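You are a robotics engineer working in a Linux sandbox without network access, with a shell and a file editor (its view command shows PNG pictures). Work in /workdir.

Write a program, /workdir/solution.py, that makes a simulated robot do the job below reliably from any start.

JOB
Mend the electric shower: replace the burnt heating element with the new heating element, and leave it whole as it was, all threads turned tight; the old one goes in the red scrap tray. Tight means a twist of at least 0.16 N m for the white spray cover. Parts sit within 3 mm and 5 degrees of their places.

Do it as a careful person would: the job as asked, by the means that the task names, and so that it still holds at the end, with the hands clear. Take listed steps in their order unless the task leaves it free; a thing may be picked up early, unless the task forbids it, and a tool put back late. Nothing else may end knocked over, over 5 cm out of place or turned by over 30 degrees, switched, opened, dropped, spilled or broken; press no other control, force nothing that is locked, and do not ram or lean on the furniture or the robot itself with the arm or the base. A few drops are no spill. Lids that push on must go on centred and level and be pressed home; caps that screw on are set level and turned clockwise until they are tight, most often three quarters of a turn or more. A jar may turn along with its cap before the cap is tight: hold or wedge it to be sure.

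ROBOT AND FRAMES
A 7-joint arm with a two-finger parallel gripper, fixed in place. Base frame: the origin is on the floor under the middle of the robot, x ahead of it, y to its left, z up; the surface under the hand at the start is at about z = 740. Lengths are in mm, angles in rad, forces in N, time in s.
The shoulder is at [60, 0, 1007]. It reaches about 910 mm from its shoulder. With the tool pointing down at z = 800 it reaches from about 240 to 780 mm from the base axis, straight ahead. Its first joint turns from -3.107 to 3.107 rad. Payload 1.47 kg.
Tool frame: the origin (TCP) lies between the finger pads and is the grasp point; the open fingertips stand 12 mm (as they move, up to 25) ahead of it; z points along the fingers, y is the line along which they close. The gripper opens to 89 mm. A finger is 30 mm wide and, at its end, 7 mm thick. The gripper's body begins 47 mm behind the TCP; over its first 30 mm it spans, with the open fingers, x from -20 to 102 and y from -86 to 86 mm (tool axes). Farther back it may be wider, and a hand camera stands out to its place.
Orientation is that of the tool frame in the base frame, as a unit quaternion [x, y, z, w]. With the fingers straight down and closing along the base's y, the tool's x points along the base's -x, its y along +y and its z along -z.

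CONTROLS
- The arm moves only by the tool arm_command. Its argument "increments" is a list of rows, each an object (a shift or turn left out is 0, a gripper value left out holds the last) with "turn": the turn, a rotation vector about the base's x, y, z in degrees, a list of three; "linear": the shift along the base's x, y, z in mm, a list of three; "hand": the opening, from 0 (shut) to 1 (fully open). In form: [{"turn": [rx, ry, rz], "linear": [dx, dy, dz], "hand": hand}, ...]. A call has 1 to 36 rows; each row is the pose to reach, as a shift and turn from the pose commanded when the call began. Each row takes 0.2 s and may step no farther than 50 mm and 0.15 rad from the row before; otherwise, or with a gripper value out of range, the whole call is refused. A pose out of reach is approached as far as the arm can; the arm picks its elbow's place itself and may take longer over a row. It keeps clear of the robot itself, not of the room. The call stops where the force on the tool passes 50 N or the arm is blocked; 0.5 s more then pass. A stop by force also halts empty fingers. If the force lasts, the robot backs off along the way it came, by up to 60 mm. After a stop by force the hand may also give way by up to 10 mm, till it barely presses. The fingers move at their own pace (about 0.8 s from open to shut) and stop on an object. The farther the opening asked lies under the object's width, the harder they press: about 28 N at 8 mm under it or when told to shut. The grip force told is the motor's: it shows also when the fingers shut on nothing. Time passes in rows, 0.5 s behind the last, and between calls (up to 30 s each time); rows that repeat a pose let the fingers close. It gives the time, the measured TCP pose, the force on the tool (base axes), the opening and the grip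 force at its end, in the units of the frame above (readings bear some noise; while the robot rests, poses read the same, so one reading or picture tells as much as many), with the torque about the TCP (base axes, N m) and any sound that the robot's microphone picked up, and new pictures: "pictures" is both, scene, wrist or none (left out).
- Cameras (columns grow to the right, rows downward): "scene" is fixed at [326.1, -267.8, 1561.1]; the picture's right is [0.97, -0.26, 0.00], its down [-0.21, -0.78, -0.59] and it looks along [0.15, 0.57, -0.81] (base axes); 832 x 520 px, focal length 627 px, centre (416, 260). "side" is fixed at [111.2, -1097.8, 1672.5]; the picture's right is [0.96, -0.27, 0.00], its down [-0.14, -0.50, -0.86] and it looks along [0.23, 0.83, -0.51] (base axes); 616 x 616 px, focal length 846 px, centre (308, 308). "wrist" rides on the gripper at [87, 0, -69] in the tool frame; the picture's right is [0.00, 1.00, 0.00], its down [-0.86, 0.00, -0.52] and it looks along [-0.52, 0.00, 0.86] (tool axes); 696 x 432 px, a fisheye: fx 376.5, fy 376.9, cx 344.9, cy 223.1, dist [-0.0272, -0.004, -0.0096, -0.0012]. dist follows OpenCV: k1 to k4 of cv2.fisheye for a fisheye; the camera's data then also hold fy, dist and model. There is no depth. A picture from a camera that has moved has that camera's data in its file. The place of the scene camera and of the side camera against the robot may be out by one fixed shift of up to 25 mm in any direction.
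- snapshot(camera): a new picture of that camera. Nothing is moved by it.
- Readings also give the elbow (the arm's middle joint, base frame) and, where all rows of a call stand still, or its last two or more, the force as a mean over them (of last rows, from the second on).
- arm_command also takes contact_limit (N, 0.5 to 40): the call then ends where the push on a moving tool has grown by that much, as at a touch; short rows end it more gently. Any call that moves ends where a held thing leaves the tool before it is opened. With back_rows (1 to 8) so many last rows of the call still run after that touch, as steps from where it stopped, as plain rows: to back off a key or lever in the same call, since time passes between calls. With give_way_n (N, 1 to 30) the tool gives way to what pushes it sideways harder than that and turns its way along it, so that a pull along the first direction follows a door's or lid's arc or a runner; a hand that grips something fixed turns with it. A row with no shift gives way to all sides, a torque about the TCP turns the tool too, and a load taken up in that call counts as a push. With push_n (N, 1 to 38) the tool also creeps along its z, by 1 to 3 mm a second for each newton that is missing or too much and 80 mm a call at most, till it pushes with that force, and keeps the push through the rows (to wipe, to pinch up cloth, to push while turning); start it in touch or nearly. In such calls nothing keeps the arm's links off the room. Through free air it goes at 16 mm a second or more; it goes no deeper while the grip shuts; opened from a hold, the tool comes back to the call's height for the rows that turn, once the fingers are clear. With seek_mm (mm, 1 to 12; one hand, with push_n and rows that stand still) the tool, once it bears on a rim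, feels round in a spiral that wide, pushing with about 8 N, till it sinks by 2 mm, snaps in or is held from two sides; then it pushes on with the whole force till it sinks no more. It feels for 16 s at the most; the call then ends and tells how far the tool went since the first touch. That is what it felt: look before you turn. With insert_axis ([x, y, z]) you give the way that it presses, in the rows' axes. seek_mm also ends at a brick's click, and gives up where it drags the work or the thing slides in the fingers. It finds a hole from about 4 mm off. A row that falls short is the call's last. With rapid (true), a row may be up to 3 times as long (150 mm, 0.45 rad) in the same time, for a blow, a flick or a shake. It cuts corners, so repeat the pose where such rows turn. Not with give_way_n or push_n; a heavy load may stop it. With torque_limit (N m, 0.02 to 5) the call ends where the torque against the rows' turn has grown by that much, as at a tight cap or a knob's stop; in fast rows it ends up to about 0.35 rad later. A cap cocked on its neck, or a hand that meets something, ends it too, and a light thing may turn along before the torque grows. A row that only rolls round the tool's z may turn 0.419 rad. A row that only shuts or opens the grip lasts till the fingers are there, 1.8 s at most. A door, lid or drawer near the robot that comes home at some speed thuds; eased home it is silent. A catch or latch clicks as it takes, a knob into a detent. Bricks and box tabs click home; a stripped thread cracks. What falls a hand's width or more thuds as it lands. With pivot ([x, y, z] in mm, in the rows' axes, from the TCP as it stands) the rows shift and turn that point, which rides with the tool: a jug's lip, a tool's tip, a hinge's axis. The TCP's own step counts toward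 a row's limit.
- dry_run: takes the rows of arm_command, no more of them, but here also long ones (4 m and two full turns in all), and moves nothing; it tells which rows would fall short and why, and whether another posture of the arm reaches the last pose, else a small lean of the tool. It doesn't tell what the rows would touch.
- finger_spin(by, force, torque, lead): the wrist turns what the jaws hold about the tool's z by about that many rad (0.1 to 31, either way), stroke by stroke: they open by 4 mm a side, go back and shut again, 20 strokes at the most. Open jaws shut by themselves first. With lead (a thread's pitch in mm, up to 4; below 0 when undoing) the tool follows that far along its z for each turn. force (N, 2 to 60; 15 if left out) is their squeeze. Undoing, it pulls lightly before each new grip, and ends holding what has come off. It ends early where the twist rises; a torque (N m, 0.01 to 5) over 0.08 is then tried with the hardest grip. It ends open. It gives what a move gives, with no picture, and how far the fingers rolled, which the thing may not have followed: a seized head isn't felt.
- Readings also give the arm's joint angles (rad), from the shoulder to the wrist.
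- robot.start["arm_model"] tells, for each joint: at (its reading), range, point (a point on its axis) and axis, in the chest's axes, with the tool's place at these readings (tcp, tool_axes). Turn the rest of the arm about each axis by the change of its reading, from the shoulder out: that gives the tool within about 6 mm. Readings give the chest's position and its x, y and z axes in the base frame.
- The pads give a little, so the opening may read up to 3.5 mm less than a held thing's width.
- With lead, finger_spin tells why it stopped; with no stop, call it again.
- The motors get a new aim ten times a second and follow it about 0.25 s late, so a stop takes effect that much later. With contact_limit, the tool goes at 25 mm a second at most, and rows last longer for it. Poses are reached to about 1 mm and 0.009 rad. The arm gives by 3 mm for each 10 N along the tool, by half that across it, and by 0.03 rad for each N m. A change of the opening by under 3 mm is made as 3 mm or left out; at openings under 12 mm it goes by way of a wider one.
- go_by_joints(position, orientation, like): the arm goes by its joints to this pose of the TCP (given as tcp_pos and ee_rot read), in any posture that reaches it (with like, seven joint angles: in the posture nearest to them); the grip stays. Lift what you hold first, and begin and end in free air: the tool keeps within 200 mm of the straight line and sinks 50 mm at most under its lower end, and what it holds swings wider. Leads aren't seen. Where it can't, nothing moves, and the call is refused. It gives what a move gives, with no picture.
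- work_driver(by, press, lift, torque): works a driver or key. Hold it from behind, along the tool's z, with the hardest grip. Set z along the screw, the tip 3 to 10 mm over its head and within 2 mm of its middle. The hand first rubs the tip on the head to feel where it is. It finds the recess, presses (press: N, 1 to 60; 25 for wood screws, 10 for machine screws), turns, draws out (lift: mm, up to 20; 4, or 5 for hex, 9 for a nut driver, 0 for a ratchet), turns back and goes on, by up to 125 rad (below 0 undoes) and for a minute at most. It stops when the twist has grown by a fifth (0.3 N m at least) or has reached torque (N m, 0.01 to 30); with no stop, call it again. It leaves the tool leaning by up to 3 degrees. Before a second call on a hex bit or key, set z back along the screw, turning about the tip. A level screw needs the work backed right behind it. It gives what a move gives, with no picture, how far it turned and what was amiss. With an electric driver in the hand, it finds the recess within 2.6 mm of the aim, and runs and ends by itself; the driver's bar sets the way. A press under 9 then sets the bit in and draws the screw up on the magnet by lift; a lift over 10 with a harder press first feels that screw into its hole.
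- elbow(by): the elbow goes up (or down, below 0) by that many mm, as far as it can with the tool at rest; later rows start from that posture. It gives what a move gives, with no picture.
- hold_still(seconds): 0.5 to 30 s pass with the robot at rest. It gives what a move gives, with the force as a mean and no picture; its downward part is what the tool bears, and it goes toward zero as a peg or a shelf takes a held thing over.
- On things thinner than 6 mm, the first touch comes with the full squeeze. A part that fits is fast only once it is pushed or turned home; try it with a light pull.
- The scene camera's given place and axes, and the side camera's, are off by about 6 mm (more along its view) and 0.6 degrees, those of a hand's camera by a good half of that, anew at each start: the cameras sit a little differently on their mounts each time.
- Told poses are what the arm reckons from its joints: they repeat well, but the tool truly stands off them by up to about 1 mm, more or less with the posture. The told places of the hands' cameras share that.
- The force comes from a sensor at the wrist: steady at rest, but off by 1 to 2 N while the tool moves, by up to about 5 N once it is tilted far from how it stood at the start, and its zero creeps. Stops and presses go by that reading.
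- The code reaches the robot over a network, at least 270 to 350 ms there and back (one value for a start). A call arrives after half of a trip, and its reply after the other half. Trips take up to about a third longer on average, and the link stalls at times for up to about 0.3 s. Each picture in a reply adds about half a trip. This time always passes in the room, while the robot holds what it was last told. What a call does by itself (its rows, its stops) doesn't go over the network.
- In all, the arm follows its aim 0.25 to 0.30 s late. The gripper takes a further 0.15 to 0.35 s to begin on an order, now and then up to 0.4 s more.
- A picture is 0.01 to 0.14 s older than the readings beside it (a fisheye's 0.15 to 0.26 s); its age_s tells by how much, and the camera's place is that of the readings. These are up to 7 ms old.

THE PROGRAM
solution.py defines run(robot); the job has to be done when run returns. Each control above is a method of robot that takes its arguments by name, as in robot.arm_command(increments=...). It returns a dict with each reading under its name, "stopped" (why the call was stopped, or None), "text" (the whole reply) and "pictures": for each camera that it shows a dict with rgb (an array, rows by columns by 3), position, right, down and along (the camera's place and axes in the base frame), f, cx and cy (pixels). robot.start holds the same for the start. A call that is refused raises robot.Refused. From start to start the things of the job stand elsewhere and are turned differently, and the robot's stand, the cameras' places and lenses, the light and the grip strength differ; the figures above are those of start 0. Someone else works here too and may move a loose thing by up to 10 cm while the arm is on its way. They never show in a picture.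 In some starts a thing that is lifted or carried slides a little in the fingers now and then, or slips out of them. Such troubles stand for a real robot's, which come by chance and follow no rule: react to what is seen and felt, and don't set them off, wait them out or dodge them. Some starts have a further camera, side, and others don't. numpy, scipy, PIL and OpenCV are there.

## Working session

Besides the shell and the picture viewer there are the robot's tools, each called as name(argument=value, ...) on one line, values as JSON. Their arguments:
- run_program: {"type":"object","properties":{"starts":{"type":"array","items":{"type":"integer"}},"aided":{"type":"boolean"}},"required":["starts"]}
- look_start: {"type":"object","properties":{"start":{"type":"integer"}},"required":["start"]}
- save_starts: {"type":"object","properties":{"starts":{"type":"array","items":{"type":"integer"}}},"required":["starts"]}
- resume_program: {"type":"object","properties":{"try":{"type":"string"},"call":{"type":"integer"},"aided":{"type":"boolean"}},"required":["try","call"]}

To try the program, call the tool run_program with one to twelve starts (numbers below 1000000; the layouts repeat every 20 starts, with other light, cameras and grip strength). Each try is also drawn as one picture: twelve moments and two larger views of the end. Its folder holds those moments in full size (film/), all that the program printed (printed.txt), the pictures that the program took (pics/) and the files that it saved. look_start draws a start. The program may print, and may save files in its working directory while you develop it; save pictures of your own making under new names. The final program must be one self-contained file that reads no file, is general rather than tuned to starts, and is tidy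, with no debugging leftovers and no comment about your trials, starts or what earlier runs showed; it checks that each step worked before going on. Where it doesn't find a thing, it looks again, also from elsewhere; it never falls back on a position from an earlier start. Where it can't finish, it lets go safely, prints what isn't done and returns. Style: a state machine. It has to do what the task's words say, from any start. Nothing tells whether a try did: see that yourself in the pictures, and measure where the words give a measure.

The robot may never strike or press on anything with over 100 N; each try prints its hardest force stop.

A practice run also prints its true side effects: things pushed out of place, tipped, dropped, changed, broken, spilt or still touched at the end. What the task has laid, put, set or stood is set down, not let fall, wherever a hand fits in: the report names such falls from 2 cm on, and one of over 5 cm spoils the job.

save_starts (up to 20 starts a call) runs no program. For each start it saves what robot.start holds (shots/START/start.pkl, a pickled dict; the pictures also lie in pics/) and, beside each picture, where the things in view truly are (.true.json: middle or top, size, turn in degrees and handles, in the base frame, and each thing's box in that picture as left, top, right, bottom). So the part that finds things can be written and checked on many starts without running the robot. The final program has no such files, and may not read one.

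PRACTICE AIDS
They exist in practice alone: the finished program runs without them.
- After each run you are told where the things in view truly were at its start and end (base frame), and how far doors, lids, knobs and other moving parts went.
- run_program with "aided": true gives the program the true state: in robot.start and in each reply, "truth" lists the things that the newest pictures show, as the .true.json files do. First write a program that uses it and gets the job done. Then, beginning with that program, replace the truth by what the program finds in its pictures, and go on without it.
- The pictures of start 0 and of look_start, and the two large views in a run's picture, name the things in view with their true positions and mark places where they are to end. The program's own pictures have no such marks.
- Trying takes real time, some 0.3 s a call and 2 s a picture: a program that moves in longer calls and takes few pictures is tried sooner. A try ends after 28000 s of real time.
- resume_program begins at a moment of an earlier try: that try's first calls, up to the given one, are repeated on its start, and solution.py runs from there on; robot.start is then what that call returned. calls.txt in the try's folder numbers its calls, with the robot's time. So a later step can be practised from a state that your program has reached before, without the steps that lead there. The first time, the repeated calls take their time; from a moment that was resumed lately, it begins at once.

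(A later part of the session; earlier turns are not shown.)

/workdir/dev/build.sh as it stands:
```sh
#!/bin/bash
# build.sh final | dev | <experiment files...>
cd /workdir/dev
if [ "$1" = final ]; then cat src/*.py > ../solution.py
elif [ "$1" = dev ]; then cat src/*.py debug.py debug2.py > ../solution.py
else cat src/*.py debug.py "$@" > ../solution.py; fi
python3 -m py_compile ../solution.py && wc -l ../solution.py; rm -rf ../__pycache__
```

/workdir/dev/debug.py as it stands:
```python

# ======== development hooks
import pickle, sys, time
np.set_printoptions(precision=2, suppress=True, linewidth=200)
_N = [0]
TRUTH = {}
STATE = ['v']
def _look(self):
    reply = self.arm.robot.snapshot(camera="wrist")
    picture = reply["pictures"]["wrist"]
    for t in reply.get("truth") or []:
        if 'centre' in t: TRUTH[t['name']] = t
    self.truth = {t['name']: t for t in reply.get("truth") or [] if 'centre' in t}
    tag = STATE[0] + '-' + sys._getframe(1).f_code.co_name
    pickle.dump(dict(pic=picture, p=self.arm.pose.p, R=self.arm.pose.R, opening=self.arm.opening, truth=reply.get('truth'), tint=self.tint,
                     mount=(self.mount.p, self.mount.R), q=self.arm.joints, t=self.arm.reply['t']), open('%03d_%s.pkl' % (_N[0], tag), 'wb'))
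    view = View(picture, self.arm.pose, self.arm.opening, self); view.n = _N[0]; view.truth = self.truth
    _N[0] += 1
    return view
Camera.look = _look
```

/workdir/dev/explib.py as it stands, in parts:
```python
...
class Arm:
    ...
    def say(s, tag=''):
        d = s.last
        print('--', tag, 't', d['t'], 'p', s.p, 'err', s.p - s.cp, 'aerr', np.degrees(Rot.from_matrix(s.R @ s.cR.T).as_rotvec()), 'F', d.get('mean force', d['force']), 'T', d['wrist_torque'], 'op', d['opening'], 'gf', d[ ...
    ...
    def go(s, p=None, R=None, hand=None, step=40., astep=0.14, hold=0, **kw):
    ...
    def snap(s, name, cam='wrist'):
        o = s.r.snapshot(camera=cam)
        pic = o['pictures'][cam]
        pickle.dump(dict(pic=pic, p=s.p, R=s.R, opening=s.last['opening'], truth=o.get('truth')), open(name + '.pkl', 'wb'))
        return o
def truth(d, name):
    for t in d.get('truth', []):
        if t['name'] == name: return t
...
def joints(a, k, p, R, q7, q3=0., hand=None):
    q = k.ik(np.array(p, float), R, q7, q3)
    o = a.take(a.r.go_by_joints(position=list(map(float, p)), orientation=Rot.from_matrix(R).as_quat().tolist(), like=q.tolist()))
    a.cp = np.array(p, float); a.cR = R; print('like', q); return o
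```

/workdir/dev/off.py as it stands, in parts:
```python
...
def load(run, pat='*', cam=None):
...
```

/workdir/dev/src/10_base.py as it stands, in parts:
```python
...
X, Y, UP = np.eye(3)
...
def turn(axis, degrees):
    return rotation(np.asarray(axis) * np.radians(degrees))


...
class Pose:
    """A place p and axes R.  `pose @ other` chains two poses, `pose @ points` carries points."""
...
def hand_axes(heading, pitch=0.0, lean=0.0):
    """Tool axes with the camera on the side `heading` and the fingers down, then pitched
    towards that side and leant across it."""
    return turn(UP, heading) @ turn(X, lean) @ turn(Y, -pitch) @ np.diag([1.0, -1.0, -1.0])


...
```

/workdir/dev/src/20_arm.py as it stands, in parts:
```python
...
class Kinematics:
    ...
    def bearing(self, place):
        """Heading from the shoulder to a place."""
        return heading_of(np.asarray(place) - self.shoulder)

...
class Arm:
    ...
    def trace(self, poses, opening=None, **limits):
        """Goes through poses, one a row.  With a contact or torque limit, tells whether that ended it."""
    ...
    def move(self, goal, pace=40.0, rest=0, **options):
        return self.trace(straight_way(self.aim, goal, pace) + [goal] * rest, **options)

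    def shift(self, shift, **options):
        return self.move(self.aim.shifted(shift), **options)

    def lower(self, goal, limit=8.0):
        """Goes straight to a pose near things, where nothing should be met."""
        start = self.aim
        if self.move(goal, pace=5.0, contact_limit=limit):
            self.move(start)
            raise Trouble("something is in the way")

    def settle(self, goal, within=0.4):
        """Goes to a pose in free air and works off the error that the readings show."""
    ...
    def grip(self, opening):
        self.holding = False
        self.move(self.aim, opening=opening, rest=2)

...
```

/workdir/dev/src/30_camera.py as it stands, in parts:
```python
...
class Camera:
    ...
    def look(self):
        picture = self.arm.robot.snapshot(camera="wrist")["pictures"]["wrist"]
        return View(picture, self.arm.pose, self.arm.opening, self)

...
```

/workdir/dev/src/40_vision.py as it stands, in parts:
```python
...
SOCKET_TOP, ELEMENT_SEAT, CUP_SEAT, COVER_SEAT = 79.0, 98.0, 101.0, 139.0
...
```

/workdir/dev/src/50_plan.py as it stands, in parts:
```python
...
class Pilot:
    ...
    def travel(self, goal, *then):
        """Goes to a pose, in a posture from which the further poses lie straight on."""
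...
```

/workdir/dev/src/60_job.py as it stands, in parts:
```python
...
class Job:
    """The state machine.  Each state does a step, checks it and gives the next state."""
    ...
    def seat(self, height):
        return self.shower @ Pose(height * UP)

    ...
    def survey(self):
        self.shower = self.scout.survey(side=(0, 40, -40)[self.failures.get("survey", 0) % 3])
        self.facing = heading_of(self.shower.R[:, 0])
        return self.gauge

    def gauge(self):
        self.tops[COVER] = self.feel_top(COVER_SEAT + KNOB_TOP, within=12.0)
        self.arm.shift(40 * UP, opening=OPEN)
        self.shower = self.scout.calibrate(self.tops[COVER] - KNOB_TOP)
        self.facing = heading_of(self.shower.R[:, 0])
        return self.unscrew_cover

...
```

View /workdir/runs/025_start6/film.png

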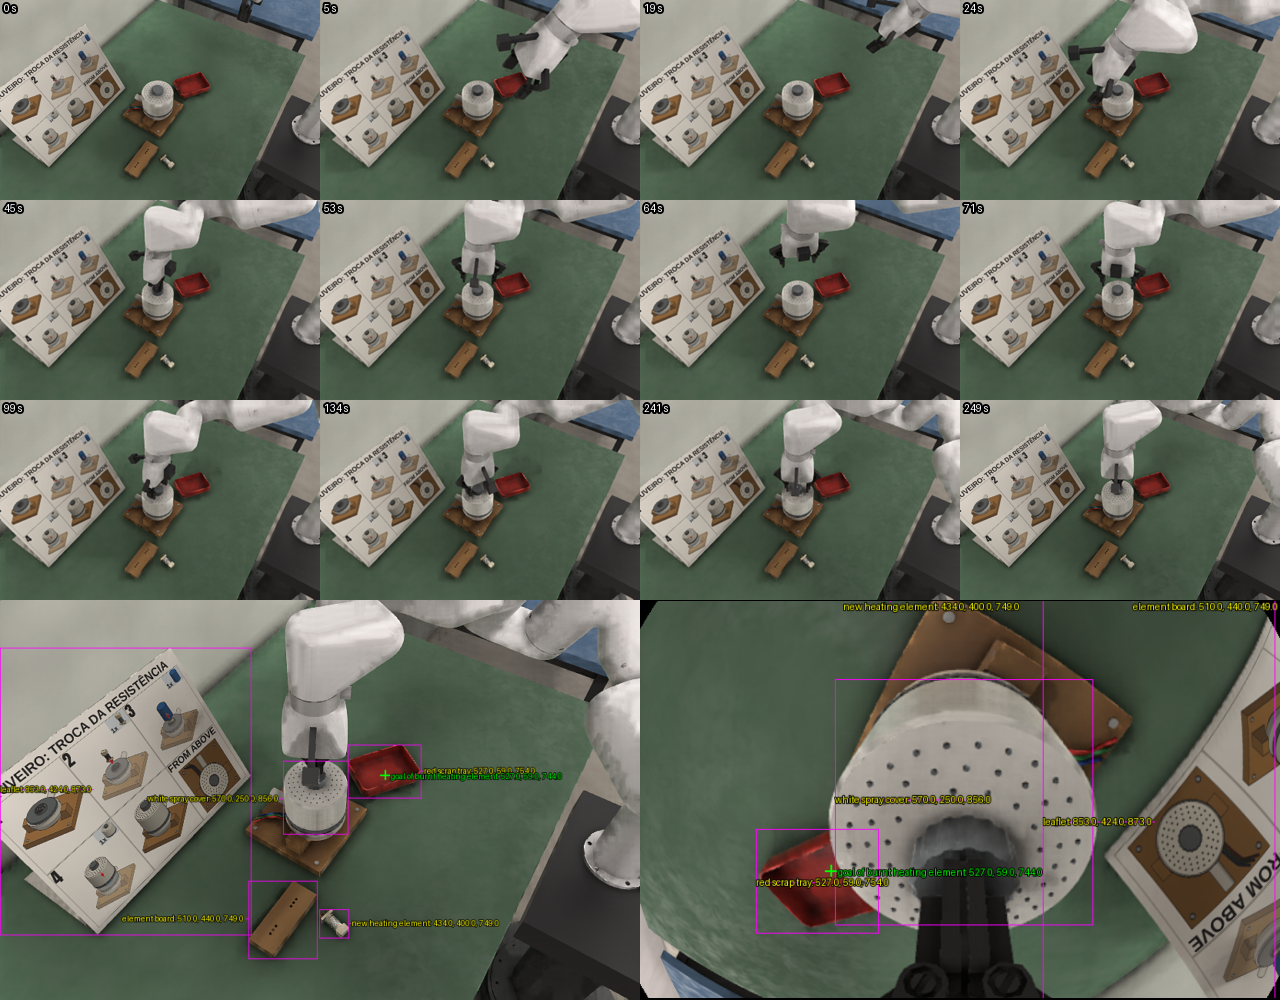

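```bash
cd /workdir/dev; cat explib.py | head -80; cat e9.py; for f in ../runs/025_start6/0*.pkl; do python3 -c "
import pickle,sys,numpy as np
d=pickle.load(open('$f','rb')); print('$f'[-30:], np.round(d['q'],2), d['p'])"; done
```

```text
import numpy as np, cv2, pickle
from scipy.spatial.transform import Rotation as Rot
np.set_printoptions(precision=2, suppress=True, linewidth=160)
R0 = np.diag([-1.0, 1.0, -1.0])
def rz(d): return Rot.from_euler('z', d, degrees=True).as_matrix()
def ry(d): return Rot.from_euler('y', d, degrees=True).as_matrix()
def rx(d): return Rot.from_euler('x', d, degrees=True).as_matrix()
def down(yaw=0.0, pitch=0.0):
    return rz(yaw) @ R0 @ ry(pitch)
class Arm:
    def __init__(s, robot):
        s.r = robot; s.n = 0; s.log=[]; s.take(robot.start); s.cp = s.p.copy(); s.cR = s.R.copy()
    def take(s, d):
        s.last = d
        s.p = np.array(d['tcp_pos'], float); s.R = Rot.from_quat(d['ee_rot']).as_matrix()
        return d
    def say(s, tag=''):
        d = s.last
        print('--', tag, 't', d['t'], 'p', s.p, 'err', s.p - s.cp, 'aerr', np.degrees(Rot.from_matrix(s.R @ s.cR.T).as_rotvec()), 'F', d.get('mean force', d['force']), 'T', d['wrist_torque'], 'op', d['opening'], 'gf', d['grasp_force'], 'q', d['joint angles'], 'STOP', d['stopped'], d.get('sound', ''))
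    def full(s, tag=''):
        print('--', tag, s.last['text'].replace('\n', ' | '))
    def go(s, p=None, R=None, hand=None, step=40., astep=0.14, hold=0, **kw):
        p = s.cp if p is None else np.array(p, float); R = s.cR if R is None else R
        while True:
            d = p - s.cp; w = Rot.from_matrix(R @ s.cR.T).as_rotvec()
            n = max(1, int(np.ceil(max(np.linalg.norm(d) / step, np.linalg.norm(w) / astep))))
            m = min(n, 36 - hold)
            rows = [dict(linear=(d * i / n).tolist(), turn=np.degrees(w * i / n).tolist()) for i in range(1, m + 1)]
            rows += [dict(rows[-1]) for _ in range(hold)]
            if hand is not None:
                for r in rows: r['hand'] = float(np.clip(hand / 89.0, 0, 1))
            o = s.take(s.r.arm_command(increments=rows, **kw))
            if o['stopped'] or any(k in kw for k in ('push_n', 'give_way_n')):
                s.cp = s.p.copy(); s.cR = s.R.copy(); return o
            s.cp = s.cp + d * m / n; s.cR = Rot.from_rotvec(w * m / n).as_matrix() @ s.cR
            if np.linalg.norm(s.cp - s.p) > 8 or Rot.from_matrix(s.cR @ s.R.T).magnitude() > 0.05:
                s.full('SHORT'); s.sync(); return o
            if m == n: return o
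    def sync(s): s.cp = s.p.copy(); s.cR = s.R.copy()
    def grip(s, w): return s.go(hand=w, hold=2)
    def snap(s, name, cam='wrist'):
        o = s.r.snapshot(camera=cam)
        pic = o['pictures'][cam]
        pickle.dump(dict(pic=pic, p=s.p, R=s.R, opening=s.last['opening'], truth=o.get('truth')), open(name + '.pkl', 'wb'))
        return o
def truth(d, name):
    for t in d.get('truth', []):
        if t['name'] == name: return t
def cam_pose(target, dist, yaw, tiltcam):
    """tool pose so that the wrist camera looks at target from dist, camera axis tilted by tiltcam from straight down"""
    R = down(yaw, 31.0 - tiltcam)
    a = R @ np.array([-0.515, 0, 0.857])
    return np.array(target) - a * dist - R @ np.array([87, 0, -69.]), R
class Kin:
    def __init__(s, start):
        m = start['arm_model']; A = np.array(start['chest axes'], float).T; o = np.array(start['chest position'], float)
        s.q0 = np.array(m['at']); s.lim = np.array(m['range'])
        s.pt = np.array(m['point']) @ A.T + o; s.ax = np.array(m['axis']) @ A.T; s.ax /= np.linalg.norm(s.ax, axis=1)[:, None]
        s.p0 = A @ m['tcp'] + o; s.R0 = A @ np.array(m['tool_axes']).T
    def fk(s, q):
        R = np.eye(3); t = np.zeros(3); pts = []; axs = []
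        for i in range(7):
            pts.append(R @ s.pt[i] + t); axs.append(R @ s.ax[i])
            Ri = Rot.from_rotvec(s.ax[i] * (q[i] - s.q0[i])).as_matrix()
            t = t + R @ (s.pt[i] - Ri @ s.pt[i]); R = R @ Ri
        return R @ s.p0 + t, R @ s.R0, np.array(pts), np.array(axs)
    def ik(s, p, R, q7, q3=0.):
        az = np.arctan2(p[1] - s.pt[0][1], p[0] - s.pt[0][0])
        q = np.array([az - q3, .4, q3, 1.7, 0, 1.2, q7]); free = [0, 1, 3, 4, 5, 6]
        for it in range(100):
            pp, RR, pts, axs = s.fk(q)
            e = np.r_[(p - pp) / 300, Rot.from_matrix(R @ RR.T).as_rotvec()]
            if np.linalg.norm(e) < 1e-4: return q
            J = np.c_[np.cross(axs, pp - pts) / 300, axs].T[:, free]
            dq = J.T @ np.linalg.solve(J @ J.T + 1e-3 * np.eye(6), e)
            q[free] += dq * min(1, .3 / np.abs(dq).max())
def joints(a, k, p, R, q7, q3=0., hand=None):
    q = k.ik(np.array(p, float), R, q7, q3)
    o = a.take(a.r.go_by_joints(position=list(map(float, p)), orientation=Rot.from_matrix(R).as_quat().tolist(), like=q.tolist()))
    a.cp = np.array(p, float); a.cR = R; print('like', q); return o
def frame(z, x):
    z=np.array(z,float); x=np.array(x,float); return np.c_[x,np.cross(z,x),z]
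def best(k,p,R):
    out=[]
    for q7 in (-2.2,0,2.2):
        q=k.ik(np.array(p,float),R,q7,0.)
        if q is not None and (q>k.lim[:,0]).all() and (q<k.lim[:,1]).all(): out.append((np.abs(q[[4,6]]).max(),q7))
    return min(out)[1]
def run(robot):
    a = Arm(robot); k=Kin(robot.start)
    def T(n,cam='wrist',name='x'):
        o=a.snap(name,cam); t=truth(o,n); print('   ',t and (t['centre'],t['yaw'],t['tilt'],t['foot_top_z']))
    W='white spray cover'
    a.go(hold=2); a.say()
    a.go(hold=5,push_n=2,give_way_n=1.5); a.say()
    for i in range(3):
        a.take(robot.finger_spin(by=10,force=40,torque=0.2,lead=2.5)); a.sync(); a.full('spin'); T(W,name=f's{i}')
        if a.last['stopped']: break
    a.go(hand=0,hold=2); a.say('grip')
    for i in range(12):
        a.go(R=a.cR@rz(2),hold=2); a.say('turn'); T(W)
        if abs(a.last['wrist_torque'][2])>0.33: break
/025_start6/000_survey-new.pkl [ 0.9  -0.38 -0.09  2.14 -0.06  0.84  0.04] [ 401.5  342.3 1136.1]
/025_start6/001_survey-new.pkl [ 0.59 -0.41 -0.37  2.14 -0.24  0.86  0.18] [ 537.9   67.4 1135.9]
/025_start6/002_survey-new.pkl [ 0.2  -0.49 -0.61  2.13 -0.44  0.9   0.32] [ 468.8 -255.8 1136.3]
/025_start6/003_survey-new.pkl [ 0.79 -0.2  -0.3   2.2  -0.13  0.59  0.1 ] [ 534.   238.  1055.2]
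/025_start6/004_survey-new.pkl [ 0.52 -0.92 -0.25  2.65 -0.33  0.88  0.26] [ 400.4   69.9 1068.3]
/025_start6/005_survey-new.pkl [ 0.98 -0.22 -0.13  2.19 -0.05  0.63  0.04] [ 411.4  390.9 1068. ]
/025_start6/006_survey-new.pkl [ 0.88  0.13 -0.21  1.81  0.04  0.67 -0.02] [ 548.4  394.6 1068.4]
s/025_start6/007_gauge-new.pkl [ 0.8  -0.02 -0.35  2.29 -0.02  0.43  0.02] [539.  234.3 948.9]
s/025_start6/008_gauge-new.pkl [ 0.69  0.35 -0.29  1.68  0.11  1.12 -1.66] [571.  240.1 938.1]
s/025_start6/009_gauge-new.pkl [ 0.62  0.28 -0.16  1.77 -0.02  1.03 -2.42] [564.6 248.7 946.6]
s/025_start6/010_gauge-new.pkl [ 0.57  0.25 -0.24  1.59  0.33  1.27 -1.43] [ 567.3  251.7 1029.8]
s/025_start6/011_gauge-new.pkl [ 0.92  0.26 -0.43  1.6  -0.15  1.23  1.32] [ 570.3  244.8 1029.9]
s/025_start6/012_gauge-new.pkl [ 0.88  0.31 -0.51  1.76  0.23  1.05  2.28] [565.9 245.7 947. ]
s/025_start6/013_gauge-new.pkl [ 0.83  0.36 -0.42  1.69  0.16  1.12  1.48] [563.2 255.4 938. ]
s/025_start6/014_gauge-new.pkl [ 0.62  0.32 -0.19  1.73  0.07  1.11 -0.04] [559.6 244.2 938.6]
art6/015_unscrew_cover-new.pkl [ 0.66  0.34 -0.24  1.62  0.09  1.19  0.4 ] [569.1 249.6 965. ]
art6/016_unscrew_cover-new.pkl [-0.53  1.13  1.61  1.61 -1.13  1.6  -1.  ] [569.2 249.8 927.2]
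```

```bash
cd /workdir/dev; cat > e10.py <<'E'
def run(robot):
    a = Arm(robot)
    W='white spray cover'
    def T(name='x'):
        o=a.snap(name); t=truth(o,W); print('   ',t and (t['centre'],t['yaw'],t['tilt'],t['foot_top_z']))
    a.go(hold=2); a.say(); T()
    for i in range(14):
        a.go(a.cp+[0,0,1.0],hold=2); a.say('lift'); T()
        if a.last['stopped']: break
E
cat explib.py e10.py > ../solution.py
```

```text
(no output)
```

resume_program(try="025_start6", call=46, aided=true)

```text
start 6: the program ran to its end; ended at 276 s after 30 calls; force stops 0; side effects: shower cover is still touched; picture: runs/026_start6/film.png
truly, at the start (base frame, mm): new heating element middle [434.0, 400.0, 749.0], turned -102.0 degrees; white spray cover middle [570.0, 250.0, 850.0], turned -90.0 degrees; red scrap tray top [527.0, 59.0, 744.0], turned -125.0 degrees; red scrap tray middle [527.0, 59.0, 754.0], turned -125.0 degrees
truly, at the end (base frame, mm): new heating element middle [434.0, 400.0, 749.0], turned -102.0 degrees; white spray cover middle [570.0, 250.0, 859.0], turned 39.0 degrees; red scrap tray top [527.0, 59.0, 744.0], turned -125.0 degrees; red scrap tray middle [527.0, 59.0, 754.0], turned -125.0 degrees; element board middle [510.0, 440.0, 749.0], turned -90.0 degrees; leaflet middle [853.0, 424.0, 873.0], turned -91.0 degrees
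] F [-0.36, 0.04, -0.81] T [0.0, -0.06, -0.01] op 39.7 gf 28.0 q [-0.532, 1.148, 1.602, 1.623, -1.147, 1.583, -0.991] STOP None 
    ([569.0, 250.0, 860.0], 37.0, 1, [812.0, 908.0])
-- lift t 259.6 p [568.6 249.6 917.1] err [-0.6 -0.2 -0.3] aerr [0. 0. 0.] F [-0.48, -0.03, -0.8] T [0.01, -0.06, 0.0] op 39.7 gf 27.9 q [-0.532, 1.147, 1.604, 1.621, -1.145, 1.585, -0.991] STOP None 
    ([569.0, 250.0, 861.0], 37.0, 1, [813.0, 910.0])
-- lift t 261.6 p [568.6 249.7 917.6] err [-0.6 -0.1 -0.8] aerr [0. 0. 0.] F [-0.66, -0.05, -0.93] T [0.02, -0.09, 0.01] op 39.7 gf 27.6 q [-0.532, 1.147, 1.604, 1.62, -1.145, 1.585, -0.991] STOP None 
    ([569.0, 250.0, 862.0], 37.0, 1, [814.0, 910.0])
-- lift t 263.5 p [568.5 249.6 919. ] err [-0.7 -0.2 -0.4] aerr [0. 0. 0.] F [-0.52, -0.27, -1.05] T [0.04, -0.07, 0.0] op 39.7 gf 27.8 q [-0.532, 1.145, 1.606, 1.62, -1.143, 1.587, -0.993] STOP None 
    ([569.0, 250.0, 863.0], 37.0, 1, [815.0, 912.0])
-- lift t 265.4 p [568.5 249.8 919.7] err [-0.7  0.  -0.7] aerr [0. 0. 0.] F [-0.38, -0.23, -1.09] T [0.02, -0.05, 0.0] op 39.7 gf 27.7 q [-0.531, 1.143, 1.606, 1.618, -1.141, 1.588, -0.993] STOP None 
    ([569.0, 250.0, 864.0], 37.0, 1, [816.0, 912.0])
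-- lift t 267.4 p [568.7 249.7 920.8] err [-0.5 -0.1 -0.6] aerr [0. 0. 0.] F [-0.3, -0.25, -1.3] T [0.02, -0.07, 0.0] op 39.7 gf 27.5 q [-0.531, 1.141, 1.607, 1.616, -1.14, 1.588, -0.993] STOP None 
    ([569.0, 250.0, 865.0], 37.0, 1, [817.0, 913.0])
-- lift t 269.3 p [569.7 250.  921.8] err [ 0.5  0.2 -0.6] aerr [ 0.14 -0.21 -0.1 ] F [1.01, 0.54, -1.42] T [0.05, -0.17, 0.05] op 39.2 gf 19.8 q [-0.531, 1.141, 1.607, 1.614, -1.14, 1.588, -0.993] STOP None 
    ([570.0, 250.0, 856.0], 39.0, 0, [808.0, 903.0])
-- lift t 271.3 p [569.7 250.  921.9] err [ 0.5  0.2 -1.5] aerr [ 0.14 -0.21 -0.1 ] F [3.37, 2.68, -2.78] T [0.01, -0.06, 0.03] op 39.2 gf 26.5 q [-0.531, 1.14, 1.607, 1.614, -1.14, 1.587, -0.995] STOP None 
    ([570.0, 250.0, 856.0], 39.0, 0, [808.0, 903.0])
-- lift t 273.2 p [568.9 249.3 923.5] err [-0.3 -0.5 -0.9] aerr [ 0.1  -0.06 -0.1 ] F [0.27, 0.77, -1.72] T [-0.05, -0.06, 0.0] op 39.2 gf 27.4 q [-0.532, 1.138, 1.611, 1.614, -1.136, 1.59, -0.995] STOP None 
    ([570.0, 250.0, 857.0], 39.0, 1, [809.0, 905.0])
-- lift t 275.2 p [569.1 249.3 925.4] err [-0.1 -0.5  0. ] aerr [ 0.1  -0.06 -0.1 ] F [-0.69, -0.05, -1.1] T [0.01, -0.12, 0.0] op 39.2 gf 28.0 q [-0.532, 1.134, 1.613, 1.613, -1.134, 1.592, -0.995] STOP None 
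    ([570.0, 250.0, 859.0], 39.0, 1, [811.0, 907.0])
```

```bash
cd /workdir/dev; cat > e11.py <<'E'
def run(robot):
    j = Job(robot); a = j.arm
    def T(tag):
        v = j.camera.look(); t = v.truth.get('white spray cover')
        print(tag, 't', a.reply['t'], a.pose.p, 'F', a.force, 'T', a.reply['wrist_torque'], 'op', a.opening, 'q', a.joints[[2, 6]], a.reply['stopped'], t and (t['centre'], t['yaw'], t['tilt']))
    j.survey(); j.gauge()
    c = j.seat(COVER_SEAT).p
    b = a.kinematics.bearing(c)
    def at(h, rise): return Pose(c + (25.5 + rise) * UP, hand_axes(b + h))
    j.pilot.travel(at(-90, 50))
    a.move(at(-90, 30), opening=56, rest=2); a.lower(at(-90, 0))
    rise = 0
    for i in range(6):
        a.settle(at(-90, rise)); a.grip(0); T('grip')
        if i in (1, 4, 5):
            r = a.shift(8 * UP, pace=2.0, contact_limit=8); T('pull %s' % r)
            a.move(at(-90, rise), pace=2)
            if not r: break
        for k in (0, 1):
            a.trace([at(-90 + 180 * f, min(rise + 1.25 * f, 6.3)) for f in (np.arange(1, 13) / 24 + k / 2)]); T(' turn')
        rise = min(rise + 1.25, 6)
        a.grip(56); a.trace([at(90 - 180 * f, rise) for f in np.arange(1, 25) / 24])
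    a.grip(56); T('open')
    rise = 6
    a.trace([at(-90 + 180 * f, rise) for f in np.arange(1, 25) / 24])
    for i in range(7):
        a.settle(at(90, rise)); a.grip(0); T('grip')
        r = a.trace([at(90 - 180 * f, rise - 1.25 * f - 0.6) for f in np.arange(1, 41) / 40], torque_limit=0.2); T(' turn %s' % r)
        if r: break
        rise = max(rise - 1.25, 0)
        a.grip(56); a.trace([at(-90 + 180 * f, rise) for f in np.arange(1, 25) / 24])
    for i in range(6):
        a.move(Pose(a.aim.p, turn(UP, -1.5) @ a.aim.R), rest=2); T('more')
        if abs(a.reply['wrist_torque'][2]) > 0.35: break
E
./build.sh e11.py
```

```text
1370 ../solution.py
```

run_program(starts=[6,2], aided=true)

```text
start 6: the program ran to its end; ended at 346 s after 173 calls; force stops 0; side effects: shower cover is still touched; picture: runs/027_start6/film.png
truly, at the start (base frame, mm): new heating element middle [434.0, 400.0, 749.0], turned -102.0 degrees; white spray cover middle [570.0, 250.0, 850.0], turned -90.0 degrees; red scrap tray top [527.0, 59.0, 744.0], turned -125.0 degrees; red scrap tray middle [527.0, 59.0, 754.0], turned -125.0 degrees
truly, at the end (base frame, mm): new heating element middle [434.0, 400.0, 749.0], turned -102.0 degrees; white spray cover middle [570.0, 250.0, 850.0], turned 91.0 degrees; red scrap tray top [527.0, 59.0, 744.0], turned -125.0 degrees; red scrap tray middle [527.0, 59.0, 754.0], turned -125.0 degrees; element board middle [510.0, 440.0, 749.0], turned -90.0 degrees; leaflet middle [853.0, 424.0, 873.0], turned -91.0 degrees
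 None ([570.0, 249.0, 857.0], 89.0, 1)
grip t 223.8 [569.6 249.5 911.4] F [-0.25 -0.21 -0.33] T [0.05, -0.02, 0.01] op 40.0 q [-0.31  1.48] None ([570.0, 250.0, 856.0], 89.0, 0)
pull False t 226.1 [569.7 249.6 919.1] F [ 0.  -0.2 -0.9] T [0.02, -0.01, 0.0] op 40.0 q [-0.31  1.48] None ([570.0, 250.0, 863.0], 89.0, 0)
open t 230.3 [569.5 249.3 910.5] F [-0.46  0.14  0.65] T [-0.04, -0.09, 0.02] op 55.6 q [-0.31  1.48] None ([570.0, 250.0, 856.0], 89.0, 0)
grip t 245.8 [569.4 249.7 910.9] F [ 0.27  0.24 -0.11] T [0.0, -0.05, 0.01] op 40.0 q [ 0.13 -1.53] None ([570.0, 250.0, 856.0], 89.0, 0)
 turn False t 256.1 [568.8 249.8 909.3] F [ 1.1 -0.2  2.9] T [-0.08, 0.23, 0.05] op 40.0 q [-0.32  1.49] None ([570.0, 250.0, 854.0], -91.0, 0)
grip t 273.5 [569.5 249.3 909.1] F [-0.43 -0.39 -0.12] T [0.03, 0.01, 0.0] op 40.0 q [ 0.12 -1.53] None ([570.0, 250.0, 854.0], -91.0, 0)
 turn False t 283.7 [569.  250.3 907.7] F [0.6 3.1 0.7] T [-0.15, 0.25, 0.04] op 40.0 q [-0.33  1.48] None ([570.0, 250.0, 853.0], 89.0, 0)
grip t 296.2 [569.1 249.9 907.8] F [ 0.14  0.26 -0.38] T [0.01, -0.05, 0.01] op 40.0 q [ 0.11 -1.53] None ([570.0, 250.0, 853.0], 89.0, 0)
 turn False t 306.4 [569.2 249.6 906.3] F [1.9 0.8 0.6] T [-0.1, 0.22, 0.01] op 40.0 q [-0.34  1.47] None ([570.0, 250.0, 851.0], -90.0, 0)
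grip t 324.0 [569.2 249.4 906.7] F [-0.35 -0.05 -0.02] T [0.02, -0.04, 0.0] op 40.0 q [ 0.09 -1.54] None ([570.0, 250.0, 851.0], -90.0, 0)
 turn True t 334.2 [568.7 250.2 905.2] F [0.2 0.9 1. ] T [0.07, -0.02, -0.25] op 40.0 q [-0.34  1.33] stopped in row 19: the torque grew by the amount asked; the commanded pose is now the measured one ([570.0, 250.0, 850.0], 99.0, 0)
more t 336.1 [568.8 250.2 905.2] F [ 0.39 -0.17  0.23] T [0.05, 0.03, 0.28] op 40.0 q [-0.34  1.34] None ([570.0, 250.0, 850.0], 98.0, 0)
more t 338.1 [568.8 250.2 905.2] F [ 0.   -0.22  0.05] T [0.02, -0.05, 0.28] op 40.0 q [-0.34  1.37] None ([570.0, 250.0, 850.0], 96.0, 0)
more t 340.0 [568.8 250.2 905.2] F [ 0.24 -0.45 -0.06] T [0.04, -0.05, 0.3] op 40.0 q [-0.34  1.39] None ([570.0, 250.0, 850.0], 95.0, 0)
more t 342.0 [568.8 250.2 905.1] F [ 0.35 -0.27  0.03] T [-0.02, 0.0, 0.3] op 40.0 q [-0.35  1.42] None ([570.0, 250.0, 850.0], 93.0, 0)
more t 343.9 [568.8 250.2 905.1] F [-0.05 -0.13  0.18] T [0.0, -0.07, 0.29] op 40.0 q [-0.35  1.44] None ([570.0, 250.0, 850.0], 92.0, 0)
more t 345.8 [568.8 250.2 905.1] F [-0.12 -0.03  0.05] T [-0.04, -0.05, 0.3] op 40.0 q [-0.35  1.46] None ([570.0, 250.0, 850.0], 91.0, 0)

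start 2: the program ran to its end; ended at 309 s after 151 calls; force stops 0; side effects: shower cover is still touched; picture: runs/027_start2/film.png
truly, at the start (base frame, mm): new heating element middle [470.0, 303.0, 749.0], turned -178.0 degrees; white spray cover middle [570.0, 250.0, 850.0], turned -90.0 degrees; red scrap tray top [484.0, 68.0, 744.0], turned -55.0 degrees; red scrap tray middle [484.0, 68.0, 754.0], turned -55.0 degrees
truly, at the end (base frame, mm): new heating element middle [470.0, 303.0, 749.0], turned -178.0 degrees; white spray cover middle [570.0, 250.0, 850.0], turned -85.0 degrees; red scrap tray top [484.0, 68.0, 744.0], turned -55.0 degrees; element board middle [510.0, 440.0, 749.0], turned -90.0 degrees; red scrap tray middle [484.0, 68.0, 754.0], turned -55.0 degrees; leaflet middle [843.0, 413.0, 873.0], turned -79.0 degrees
0, 250.0, 856.0], -90.0, 0)
grip t 197.1 [570.  249.9 912.6] F [-0.2   0.09  0.62] T [0.0, -0.03, 0.01] op 40.0 q [-0.23  1.51] None ([570.0, 250.0, 856.0], -90.0, 0)
pull False t 199.5 [570.1 249.8 920.2] F [-0.2  0.  -0.7] T [0.0, -0.04, 0.01] op 40.0 q [-0.23  1.51] None ([570.0, 250.0, 863.0], -90.0, 0)
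open t 203.9 [570.  250.  912.3] F [0.03 0.21 0.51] T [-0.02, 0.0, 0.02] op 55.5 q [-0.23  1.51] None ([570.0, 250.0, 856.0], -90.0, 0)
grip t 219.2 [570.4 249.6 913.4] F [0.3  0.3  1.54] T [-0.05, 0.0, 0.01] op 40.0 q [ 0.19 -1.51] None ([570.0, 250.0, 856.0], -90.0, 0)
 turn False t 229.3 [569.9 250.2 911.9] F [0.1 0.3 0.7] T [-0.02, -0.03, -0.01] op 40.0 q [-0.26  1.5 ] None ([570.0, 250.0, 854.0], 90.0, 0)
grip t 241.4 [569.9 250.  912.2] F [-0.11  0.17  0.59] T [-0.05, -0.01, 0.0] op 40.0 q [ 0.21 -1.51] None ([570.0, 250.0, 854.0], 90.0, 0)
 turn False t 251.6 [570.2 249.8 910.5] F [-0.3  0.2  0.6] T [-0.03, -0.04, 0.0] op 40.0 q [-0.24  1.5 ] None ([570.0, 250.0, 853.0], -90.0, 0)
grip t 264.0 [570.1 249.9 911. ] F [-0.03  0.22  0.65] T [-0.03, -0.04, 0.01] op 40.0 q [ 0.18 -1.52] None ([570.0, 250.0, 853.0], -90.0, 0)
 turn False t 274.2 [570.  249.9 909.3] F [-0.3  0.4  0.7] T [-0.08, -0.04, 0.02] op 40.0 q [-0.23  1.51] None ([570.0, 250.0, 851.0], 90.0, 0)
grip t 286.9 [569.8 250.1 909.7] F [-0.05  0.53  0.8 ] T [-0.08, -0.03, 0.0] op 40.0 q [ 0.19 -1.51] None ([570.0, 250.0, 851.0], 90.0, 0)
 turn True t 296.9 [570.3 249.7 908.3] F [-0.1  0.6  1. ] T [-0.08, -0.01, -0.21] op 40.0 q [-0.2   1.29] stopped in row 18: the torque grew by the amount asked; the commanded pose is now the measured one ([570.0, 250.0, 850.0], -77.0, 0)
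more t 298.9 [570.3 249.7 908.3] F [0.24 0.16 0.87] T [-0.05, -0.02, 0.22] op 40.0 q [-0.2  1.3] None ([570.0, 250.0, 850.0], -78.0, 0)
more t 300.8 [570.3 249.7 908.3] F [0.12 0.26 0.74] T [-0.08, -0.01, 0.22] op 40.0 q [-0.2   1.33] None ([570.0, 250.0, 850.0], -79.0, 0)
more t 302.8 [570.3 249.7 908.2] F [0.17 0.26 0.71] T [-0.06, -0.02, 0.24] op 40.0 q [-0.2   1.35] None ([570.0, 250.0, 850.0], -81.0, 0)
more t 304.7 [570.3 249.7 908.2] F [-0.04  0.28  0.87] T [-0.06, -0.03, 0.27] op 40.0 q [-0.21  1.38] None ([570.0, 250.0, 850.0], -82.0, 0)
more t 306.6 [570.3 249.7 908.2] F [-0.02  0.27  0.81] T [-0.06, -0.03, 0.28] op 40.0 q [-0.21  1.4 ] None ([570.0, 250.0, 850.0], -83.0, 0)
more t 308.6 [570.3 249.7 908.2] F [0.14 0.34 0.74] T [-0.1, -0.01, 0.31] op 40.0 q [-0.21  1.43] None ([570.0, 250.0, 850.0], -85.0, 0)
```

```bash
cd /workdir/runs; cut -c1-220 027_start6/printed.txt | head -24; echo; cut -c1-220 027_start2/printed.txt | head -22
```

```text
grip t 101.5 [568.9 249.4 904.6] F [-0.54 -0.08  0.33] T [0.02, -0.03, 0.02] op 40.0 q [-0.39  1.46] None ([570.0, 250.0, 850.0], -90.0, 0)
 turn t 105.2 [569.1 249.6 905.2] F [0.2 0.1 0.3] T [0.16, 0.1, 0.02] op 40.0 q [-0.14 -0.04] None ([570.0, 250.0, 850.0], 0.0, 0)
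 turn t 109.0 [569.2 249.9 906. ] F [0.6 0.6 0.1] T [-0.2, 0.12, -0.03] op 40.0 q [ 0.06 -1.55] None ([570.0, 250.0, 851.0], 90.0, 0)
grip t 121.5 [569.1 249.4 905.7] F [-0.5   0.07 -0.03] T [-0.02, -0.06, 0.0] op 40.0 q [-0.38  1.46] None ([570.0, 250.0, 851.0], 90.0, 0)
pull True t 123.8 [569.1 249.4 905.7] F [-0.3  0.   0.1] T [-0.01, -0.04, 0.03] op 40.0 q [-0.38  1.46] stopped in row 4: the force on the tool changed by as much as was asked; the commanded pose now lies on the row's li
 turn t 128.5 [569.3 249.7 906.4] F [ 0.6 -0.2 -0.1] T [0.21, 0.15, 0.03] op 40.0 q [-0.13 -0.04] None ([570.0, 250.0, 852.0], 180.0, 0)
 turn t 132.2 [569.3 250.1 907.4] F [1.1 0.1 0.1] T [-0.01, 0.32, 0.01] op 40.0 q [ 0.11 -1.54] None ([570.0, 250.0, 853.0], -90.0, 0)
grip t 149.3 [568.7 250.2 907.7] F [-0.19  0.28  0.09] T [-0.03, 0.01, 0.01] op 40.0 q [-0.34  1.48] None ([570.0, 250.0, 853.0], -90.0, 0)
 turn t 153.1 [568.4 249.4 908.3] F [ 0.7 -0.3 -0.1] T [0.23, 0.18, -0.04] op 40.0 q [-0.14 -0.04] None ([570.0, 250.0, 853.0], 0.0, 0)
 turn t 156.8 [569.4 249.5 909.3] F [0.8 0.3 2.4] T [-0.2, 0.22, -0.04] op 40.0 q [ 0.1  -1.54] None ([570.0, 250.0, 854.0], 90.0, 0)
grip t 169.4 [569.1 249.6 908.4] F [-0.3   0.28 -0.15] T [-0.03, -0.07, 0.01] op 40.0 q [-0.35  1.48] None ([570.0, 250.0, 854.0], 90.0, 0)
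 turn t 173.2 [569.2 249.7 909.5] F [-0.3  0.5 -0.1] T [-0.06, -0.03, 0.02] op 40.0 q [-0.15 -0.05] None ([570.0, 250.0, 855.0], 180.0, 0)
 turn t 176.9 [569.  249.9 910.1] F [0.8 0.6 0.2] T [-0.24, 0.15, -0.02] op 40.0 q [ 0.09 -1.54] None ([570.0, 250.0, 856.0], -91.0, 0)
grip t 194.9 [569.3 249.3 908.7] F [0.36 0.06 0.  ] T [0.04, 0.01, 0.01] op 40.0 q [-0.36  1.47] None ([570.0, 250.0, 856.0], -91.0, 0)
pull True t 197.1 [569.3 249.3 908.7] F [-0.5 -0.5  0. ] T [0.02, 0.02, 0.02] op 40.0 q [-0.35  1.47] stopped in row 4: the force on the tool changed by as much as was asked; the commanded pose now lies on the row's line
 turn t 202.1 [569.  249.6 910.3] F [-0.5  0.3 -0.3] T [-0.05, -0.09, 0.01] op 40.0 q [-0.11 -0.03] None ([570.0, 250.0, 857.0], -1.0, 0)
 turn t 205.8 [568.8 249.  910.8] F [-0.7 -0.2 -1.2] T [0.03, -0.11, 0.01] op 40.0 q [ 0.13 -1.54] None ([570.0, 249.0, 857.0], 89.0, 1)
grip t 223.8 [569.6 249.5 911.4] F [-0.25 -0.21 -0.33] T [0.05, -0.02, 0.01] op 40.0 q [-0.31  1.48] None ([570.0, 250.0, 856.0], 89.0, 0)
pull False t 226.1 [569.7 249.6 919.1] F [ 0.  -0.2 -0.9] T [0.02, -0.01, 0.0] op 40.0 q [-0.31  1.48] None ([570.0, 250.0, 863.0], 89.0, 0)
open t 230.3 [569.5 249.3 910.5] F [-0.46  0.14  0.65] T [-0.04, -0.09, 0.02] op 55.6 q [-0.31  1.48] None ([570.0, 250.0, 856.0], 89.0, 0)
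grip t 245.8 [569.4 249.7 910.9] F [ 0.27  0.24 -0.11] T [0.0, -0.05, 0.01] op 40.0 q [ 0.13 -1.53] None ([570.0, 250.0, 856.0], 89.0, 0)
 turn False t 256.1 [568.8 249.8 909.3] F [ 1.1 -0.2  2.9] T [-0.08, 0.23, 0.05] op 40.0 q [-0.32  1.49] None ([570.0, 250.0, 854.0], -91.0, 0)
grip t 273.5 [569.5 249.3 909.1] F [-0.43 -0.39 -0.12] T [0.03, 0.01, 0.0] op 40.0 q [ 0.12 -1.53] None ([570.0, 250.0, 854.0], -91.0, 0)
 turn False t 283.7 [569.  250.3 907.7] F [0.6 3.1 0.7] T [-0.15, 0.25, 0.04] op 40.0 q [-0.33  1.48] None ([570.0, 250.0, 853.0], 89.0, 0)

grip t 106.1 [570.  249.8 907.5] F [1.24 0.7  0.4 ] T [-0.07, 0.03, 0.02] op 40.0 q [-0.29  1.49] None ([570.0, 250.0, 850.0], -90.0, 0)
 turn t 109.9 [570.3 249.9 908.3] F [-0.6  0.2  2.4] T [-0.07, 0.0, 0.02] op 40.0 q [-0.05 -0.02] None ([570.0, 250.0, 850.0], 0.0, 0)
 turn t 113.6 [570.1 250.  909.2] F [-0.6  0.6  3.2] T [-0.07, -0.03, -0.04] op 40.0 q [ 0.14 -1.53] None ([570.0, 250.0, 851.0], 90.0, 0)
grip t 125.8 [570.1 249.9 908.5] F [-0.18  0.43  0.58] T [-0.07, -0.04, 0.02] op 40.0 q [-0.27  1.49] None ([570.0, 250.0, 851.0], 90.0, 0)
pull True t 128.0 [570.1 249.9 908.5] F [-0.1  0.5  0.6] T [-0.09, -0.03, 0.02] op 40.0 q [-0.27  1.49] stopped in row 4: the force on the tool changed by as much as was asked; the commanded pose now lies on the row's li
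 turn t 132.8 [570.4 250.2 909.1] F [0.3 0.1 0.6] T [-0.02, -0.01, 0.04] op 40.0 q [-0.03 -0.01] None ([570.0, 250.0, 852.0], -180.0, 0)
 turn t 136.6 [569.9 250.2 910. ] F [-0.1  0.3  0.6] T [-0.04, -0.02, -0.03] op 40.0 q [ 0.21 -1.51] None ([570.0, 250.0, 853.0], -90.0, 0)
grip t 149.2 [569.9 250.  910. ] F [-0.04  0.29  0.54] T [-0.04, -0.08, 0.01] op 40.0 q [-0.25  1.5 ] None ([570.0, 250.0, 853.0], -90.0, 0)
 turn t 152.9 [569.9 249.8 910.7] F [0.  0.3 0.7] T [-0.04, -0.03, 0.04] op 40.0 q [-0.01 -0.  ] None ([570.0, 250.0, 853.0], 0.0, 0)
 turn t 156.6 [570.  250.1 911.5] F [0.  0.4 0.8] T [-0.05, -0.03, -0.03] op 40.0 q [ 0.17 -1.52] None ([570.0, 250.0, 854.0], 90.0, 0)
grip t 173.7 [570.4 249.5 911.2] F [-0.32  0.15  0.64] T [-0.04, -0.06, 0.01] op 40.0 q [-0.23  1.5 ] None ([570.0, 250.0, 854.0], 90.0, 0)
 turn t 177.4 [570.4 250.1 911.8] F [-0.2  0.2  0.4] T [-0.02, -0.05, 0.0] op 40.0 q [0. 0.] None ([570.0, 250.0, 855.0], -180.0, 0)
 turn t 181.2 [569.9 250.3 912.7] F [-0.4  0.   0.8] T [-0.04, -0.09, 0.01] op 40.0 q [ 0.18 -1.52] None ([570.0, 250.0, 856.0], -90.0, 0)
grip t 197.1 [570.  249.9 912.6] F [-0.2   0.09  0.62] T [0.0, -0.03, 0.01] op 40.0 q [-0.23  1.51] None ([570.0, 250.0, 856.0], -90.0, 0)
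pull False t 199.5 [570.1 249.8 920.2] F [-0.2  0.  -0.7] T [0.0, -0.04, 0.01] op 40.0 q [-0.23  1.51] None ([570.0, 250.0, 863.0], -90.0, 0)
open t 203.9 [570.  250.  912.3] F [0.03 0.21 0.51] T [-0.02, 0.0, 0.02] op 55.5 q [-0.23  1.51] None ([570.0, 250.0, 856.0], -90.0, 0)
grip t 219.2 [570.4 249.6 913.4] F [0.3  0.3  1.54] T [-0.05, 0.0, 0.01] op 40.0 q [ 0.19 -1.51] None ([570.0, 250.0, 856.0], -90.0, 0)
 turn False t 229.3 [569.9 250.2 911.9] F [0.1 0.3 0.7] T [-0.02, -0.03, -0.01] op 40.0 q [-0.26  1.5 ] None ([570.0, 250.0, 854.0], 90.0, 0)
grip t 241.4 [569.9 250.  912.2] F [-0.11  0.17  0.59] T [-0.05, -0.01, 0.0] op 40.0 q [ 0.21 -1.51] None ([570.0, 250.0, 854.0], 90.0, 0)
 turn False t 251.6 [570.2 249.8 910.5] F [-0.3  0.2  0.6] T [-0.03, -0.04, 0.0] op 40.0 q [-0.24  1.5 ] None ([570.0, 250.0, 853.0], -90.0, 0)
grip t 264.0 [570.1 249.9 911. ] F [-0.03  0.22  0.65] T [-0.03, -0.04, 0.01] op 40.0 q [ 0.18 -1.52] None ([570.0, 250.0, 853.0], -90.0, 0)
 turn False t 274.2 [570.  249.9 909.3] F [-0.3  0.4  0.7] T [-0.08, -0.04, 0.02] op 40.0 q [-0.23  1.51] None ([570.0, 250.0, 851.0], 90.0, 0)
```

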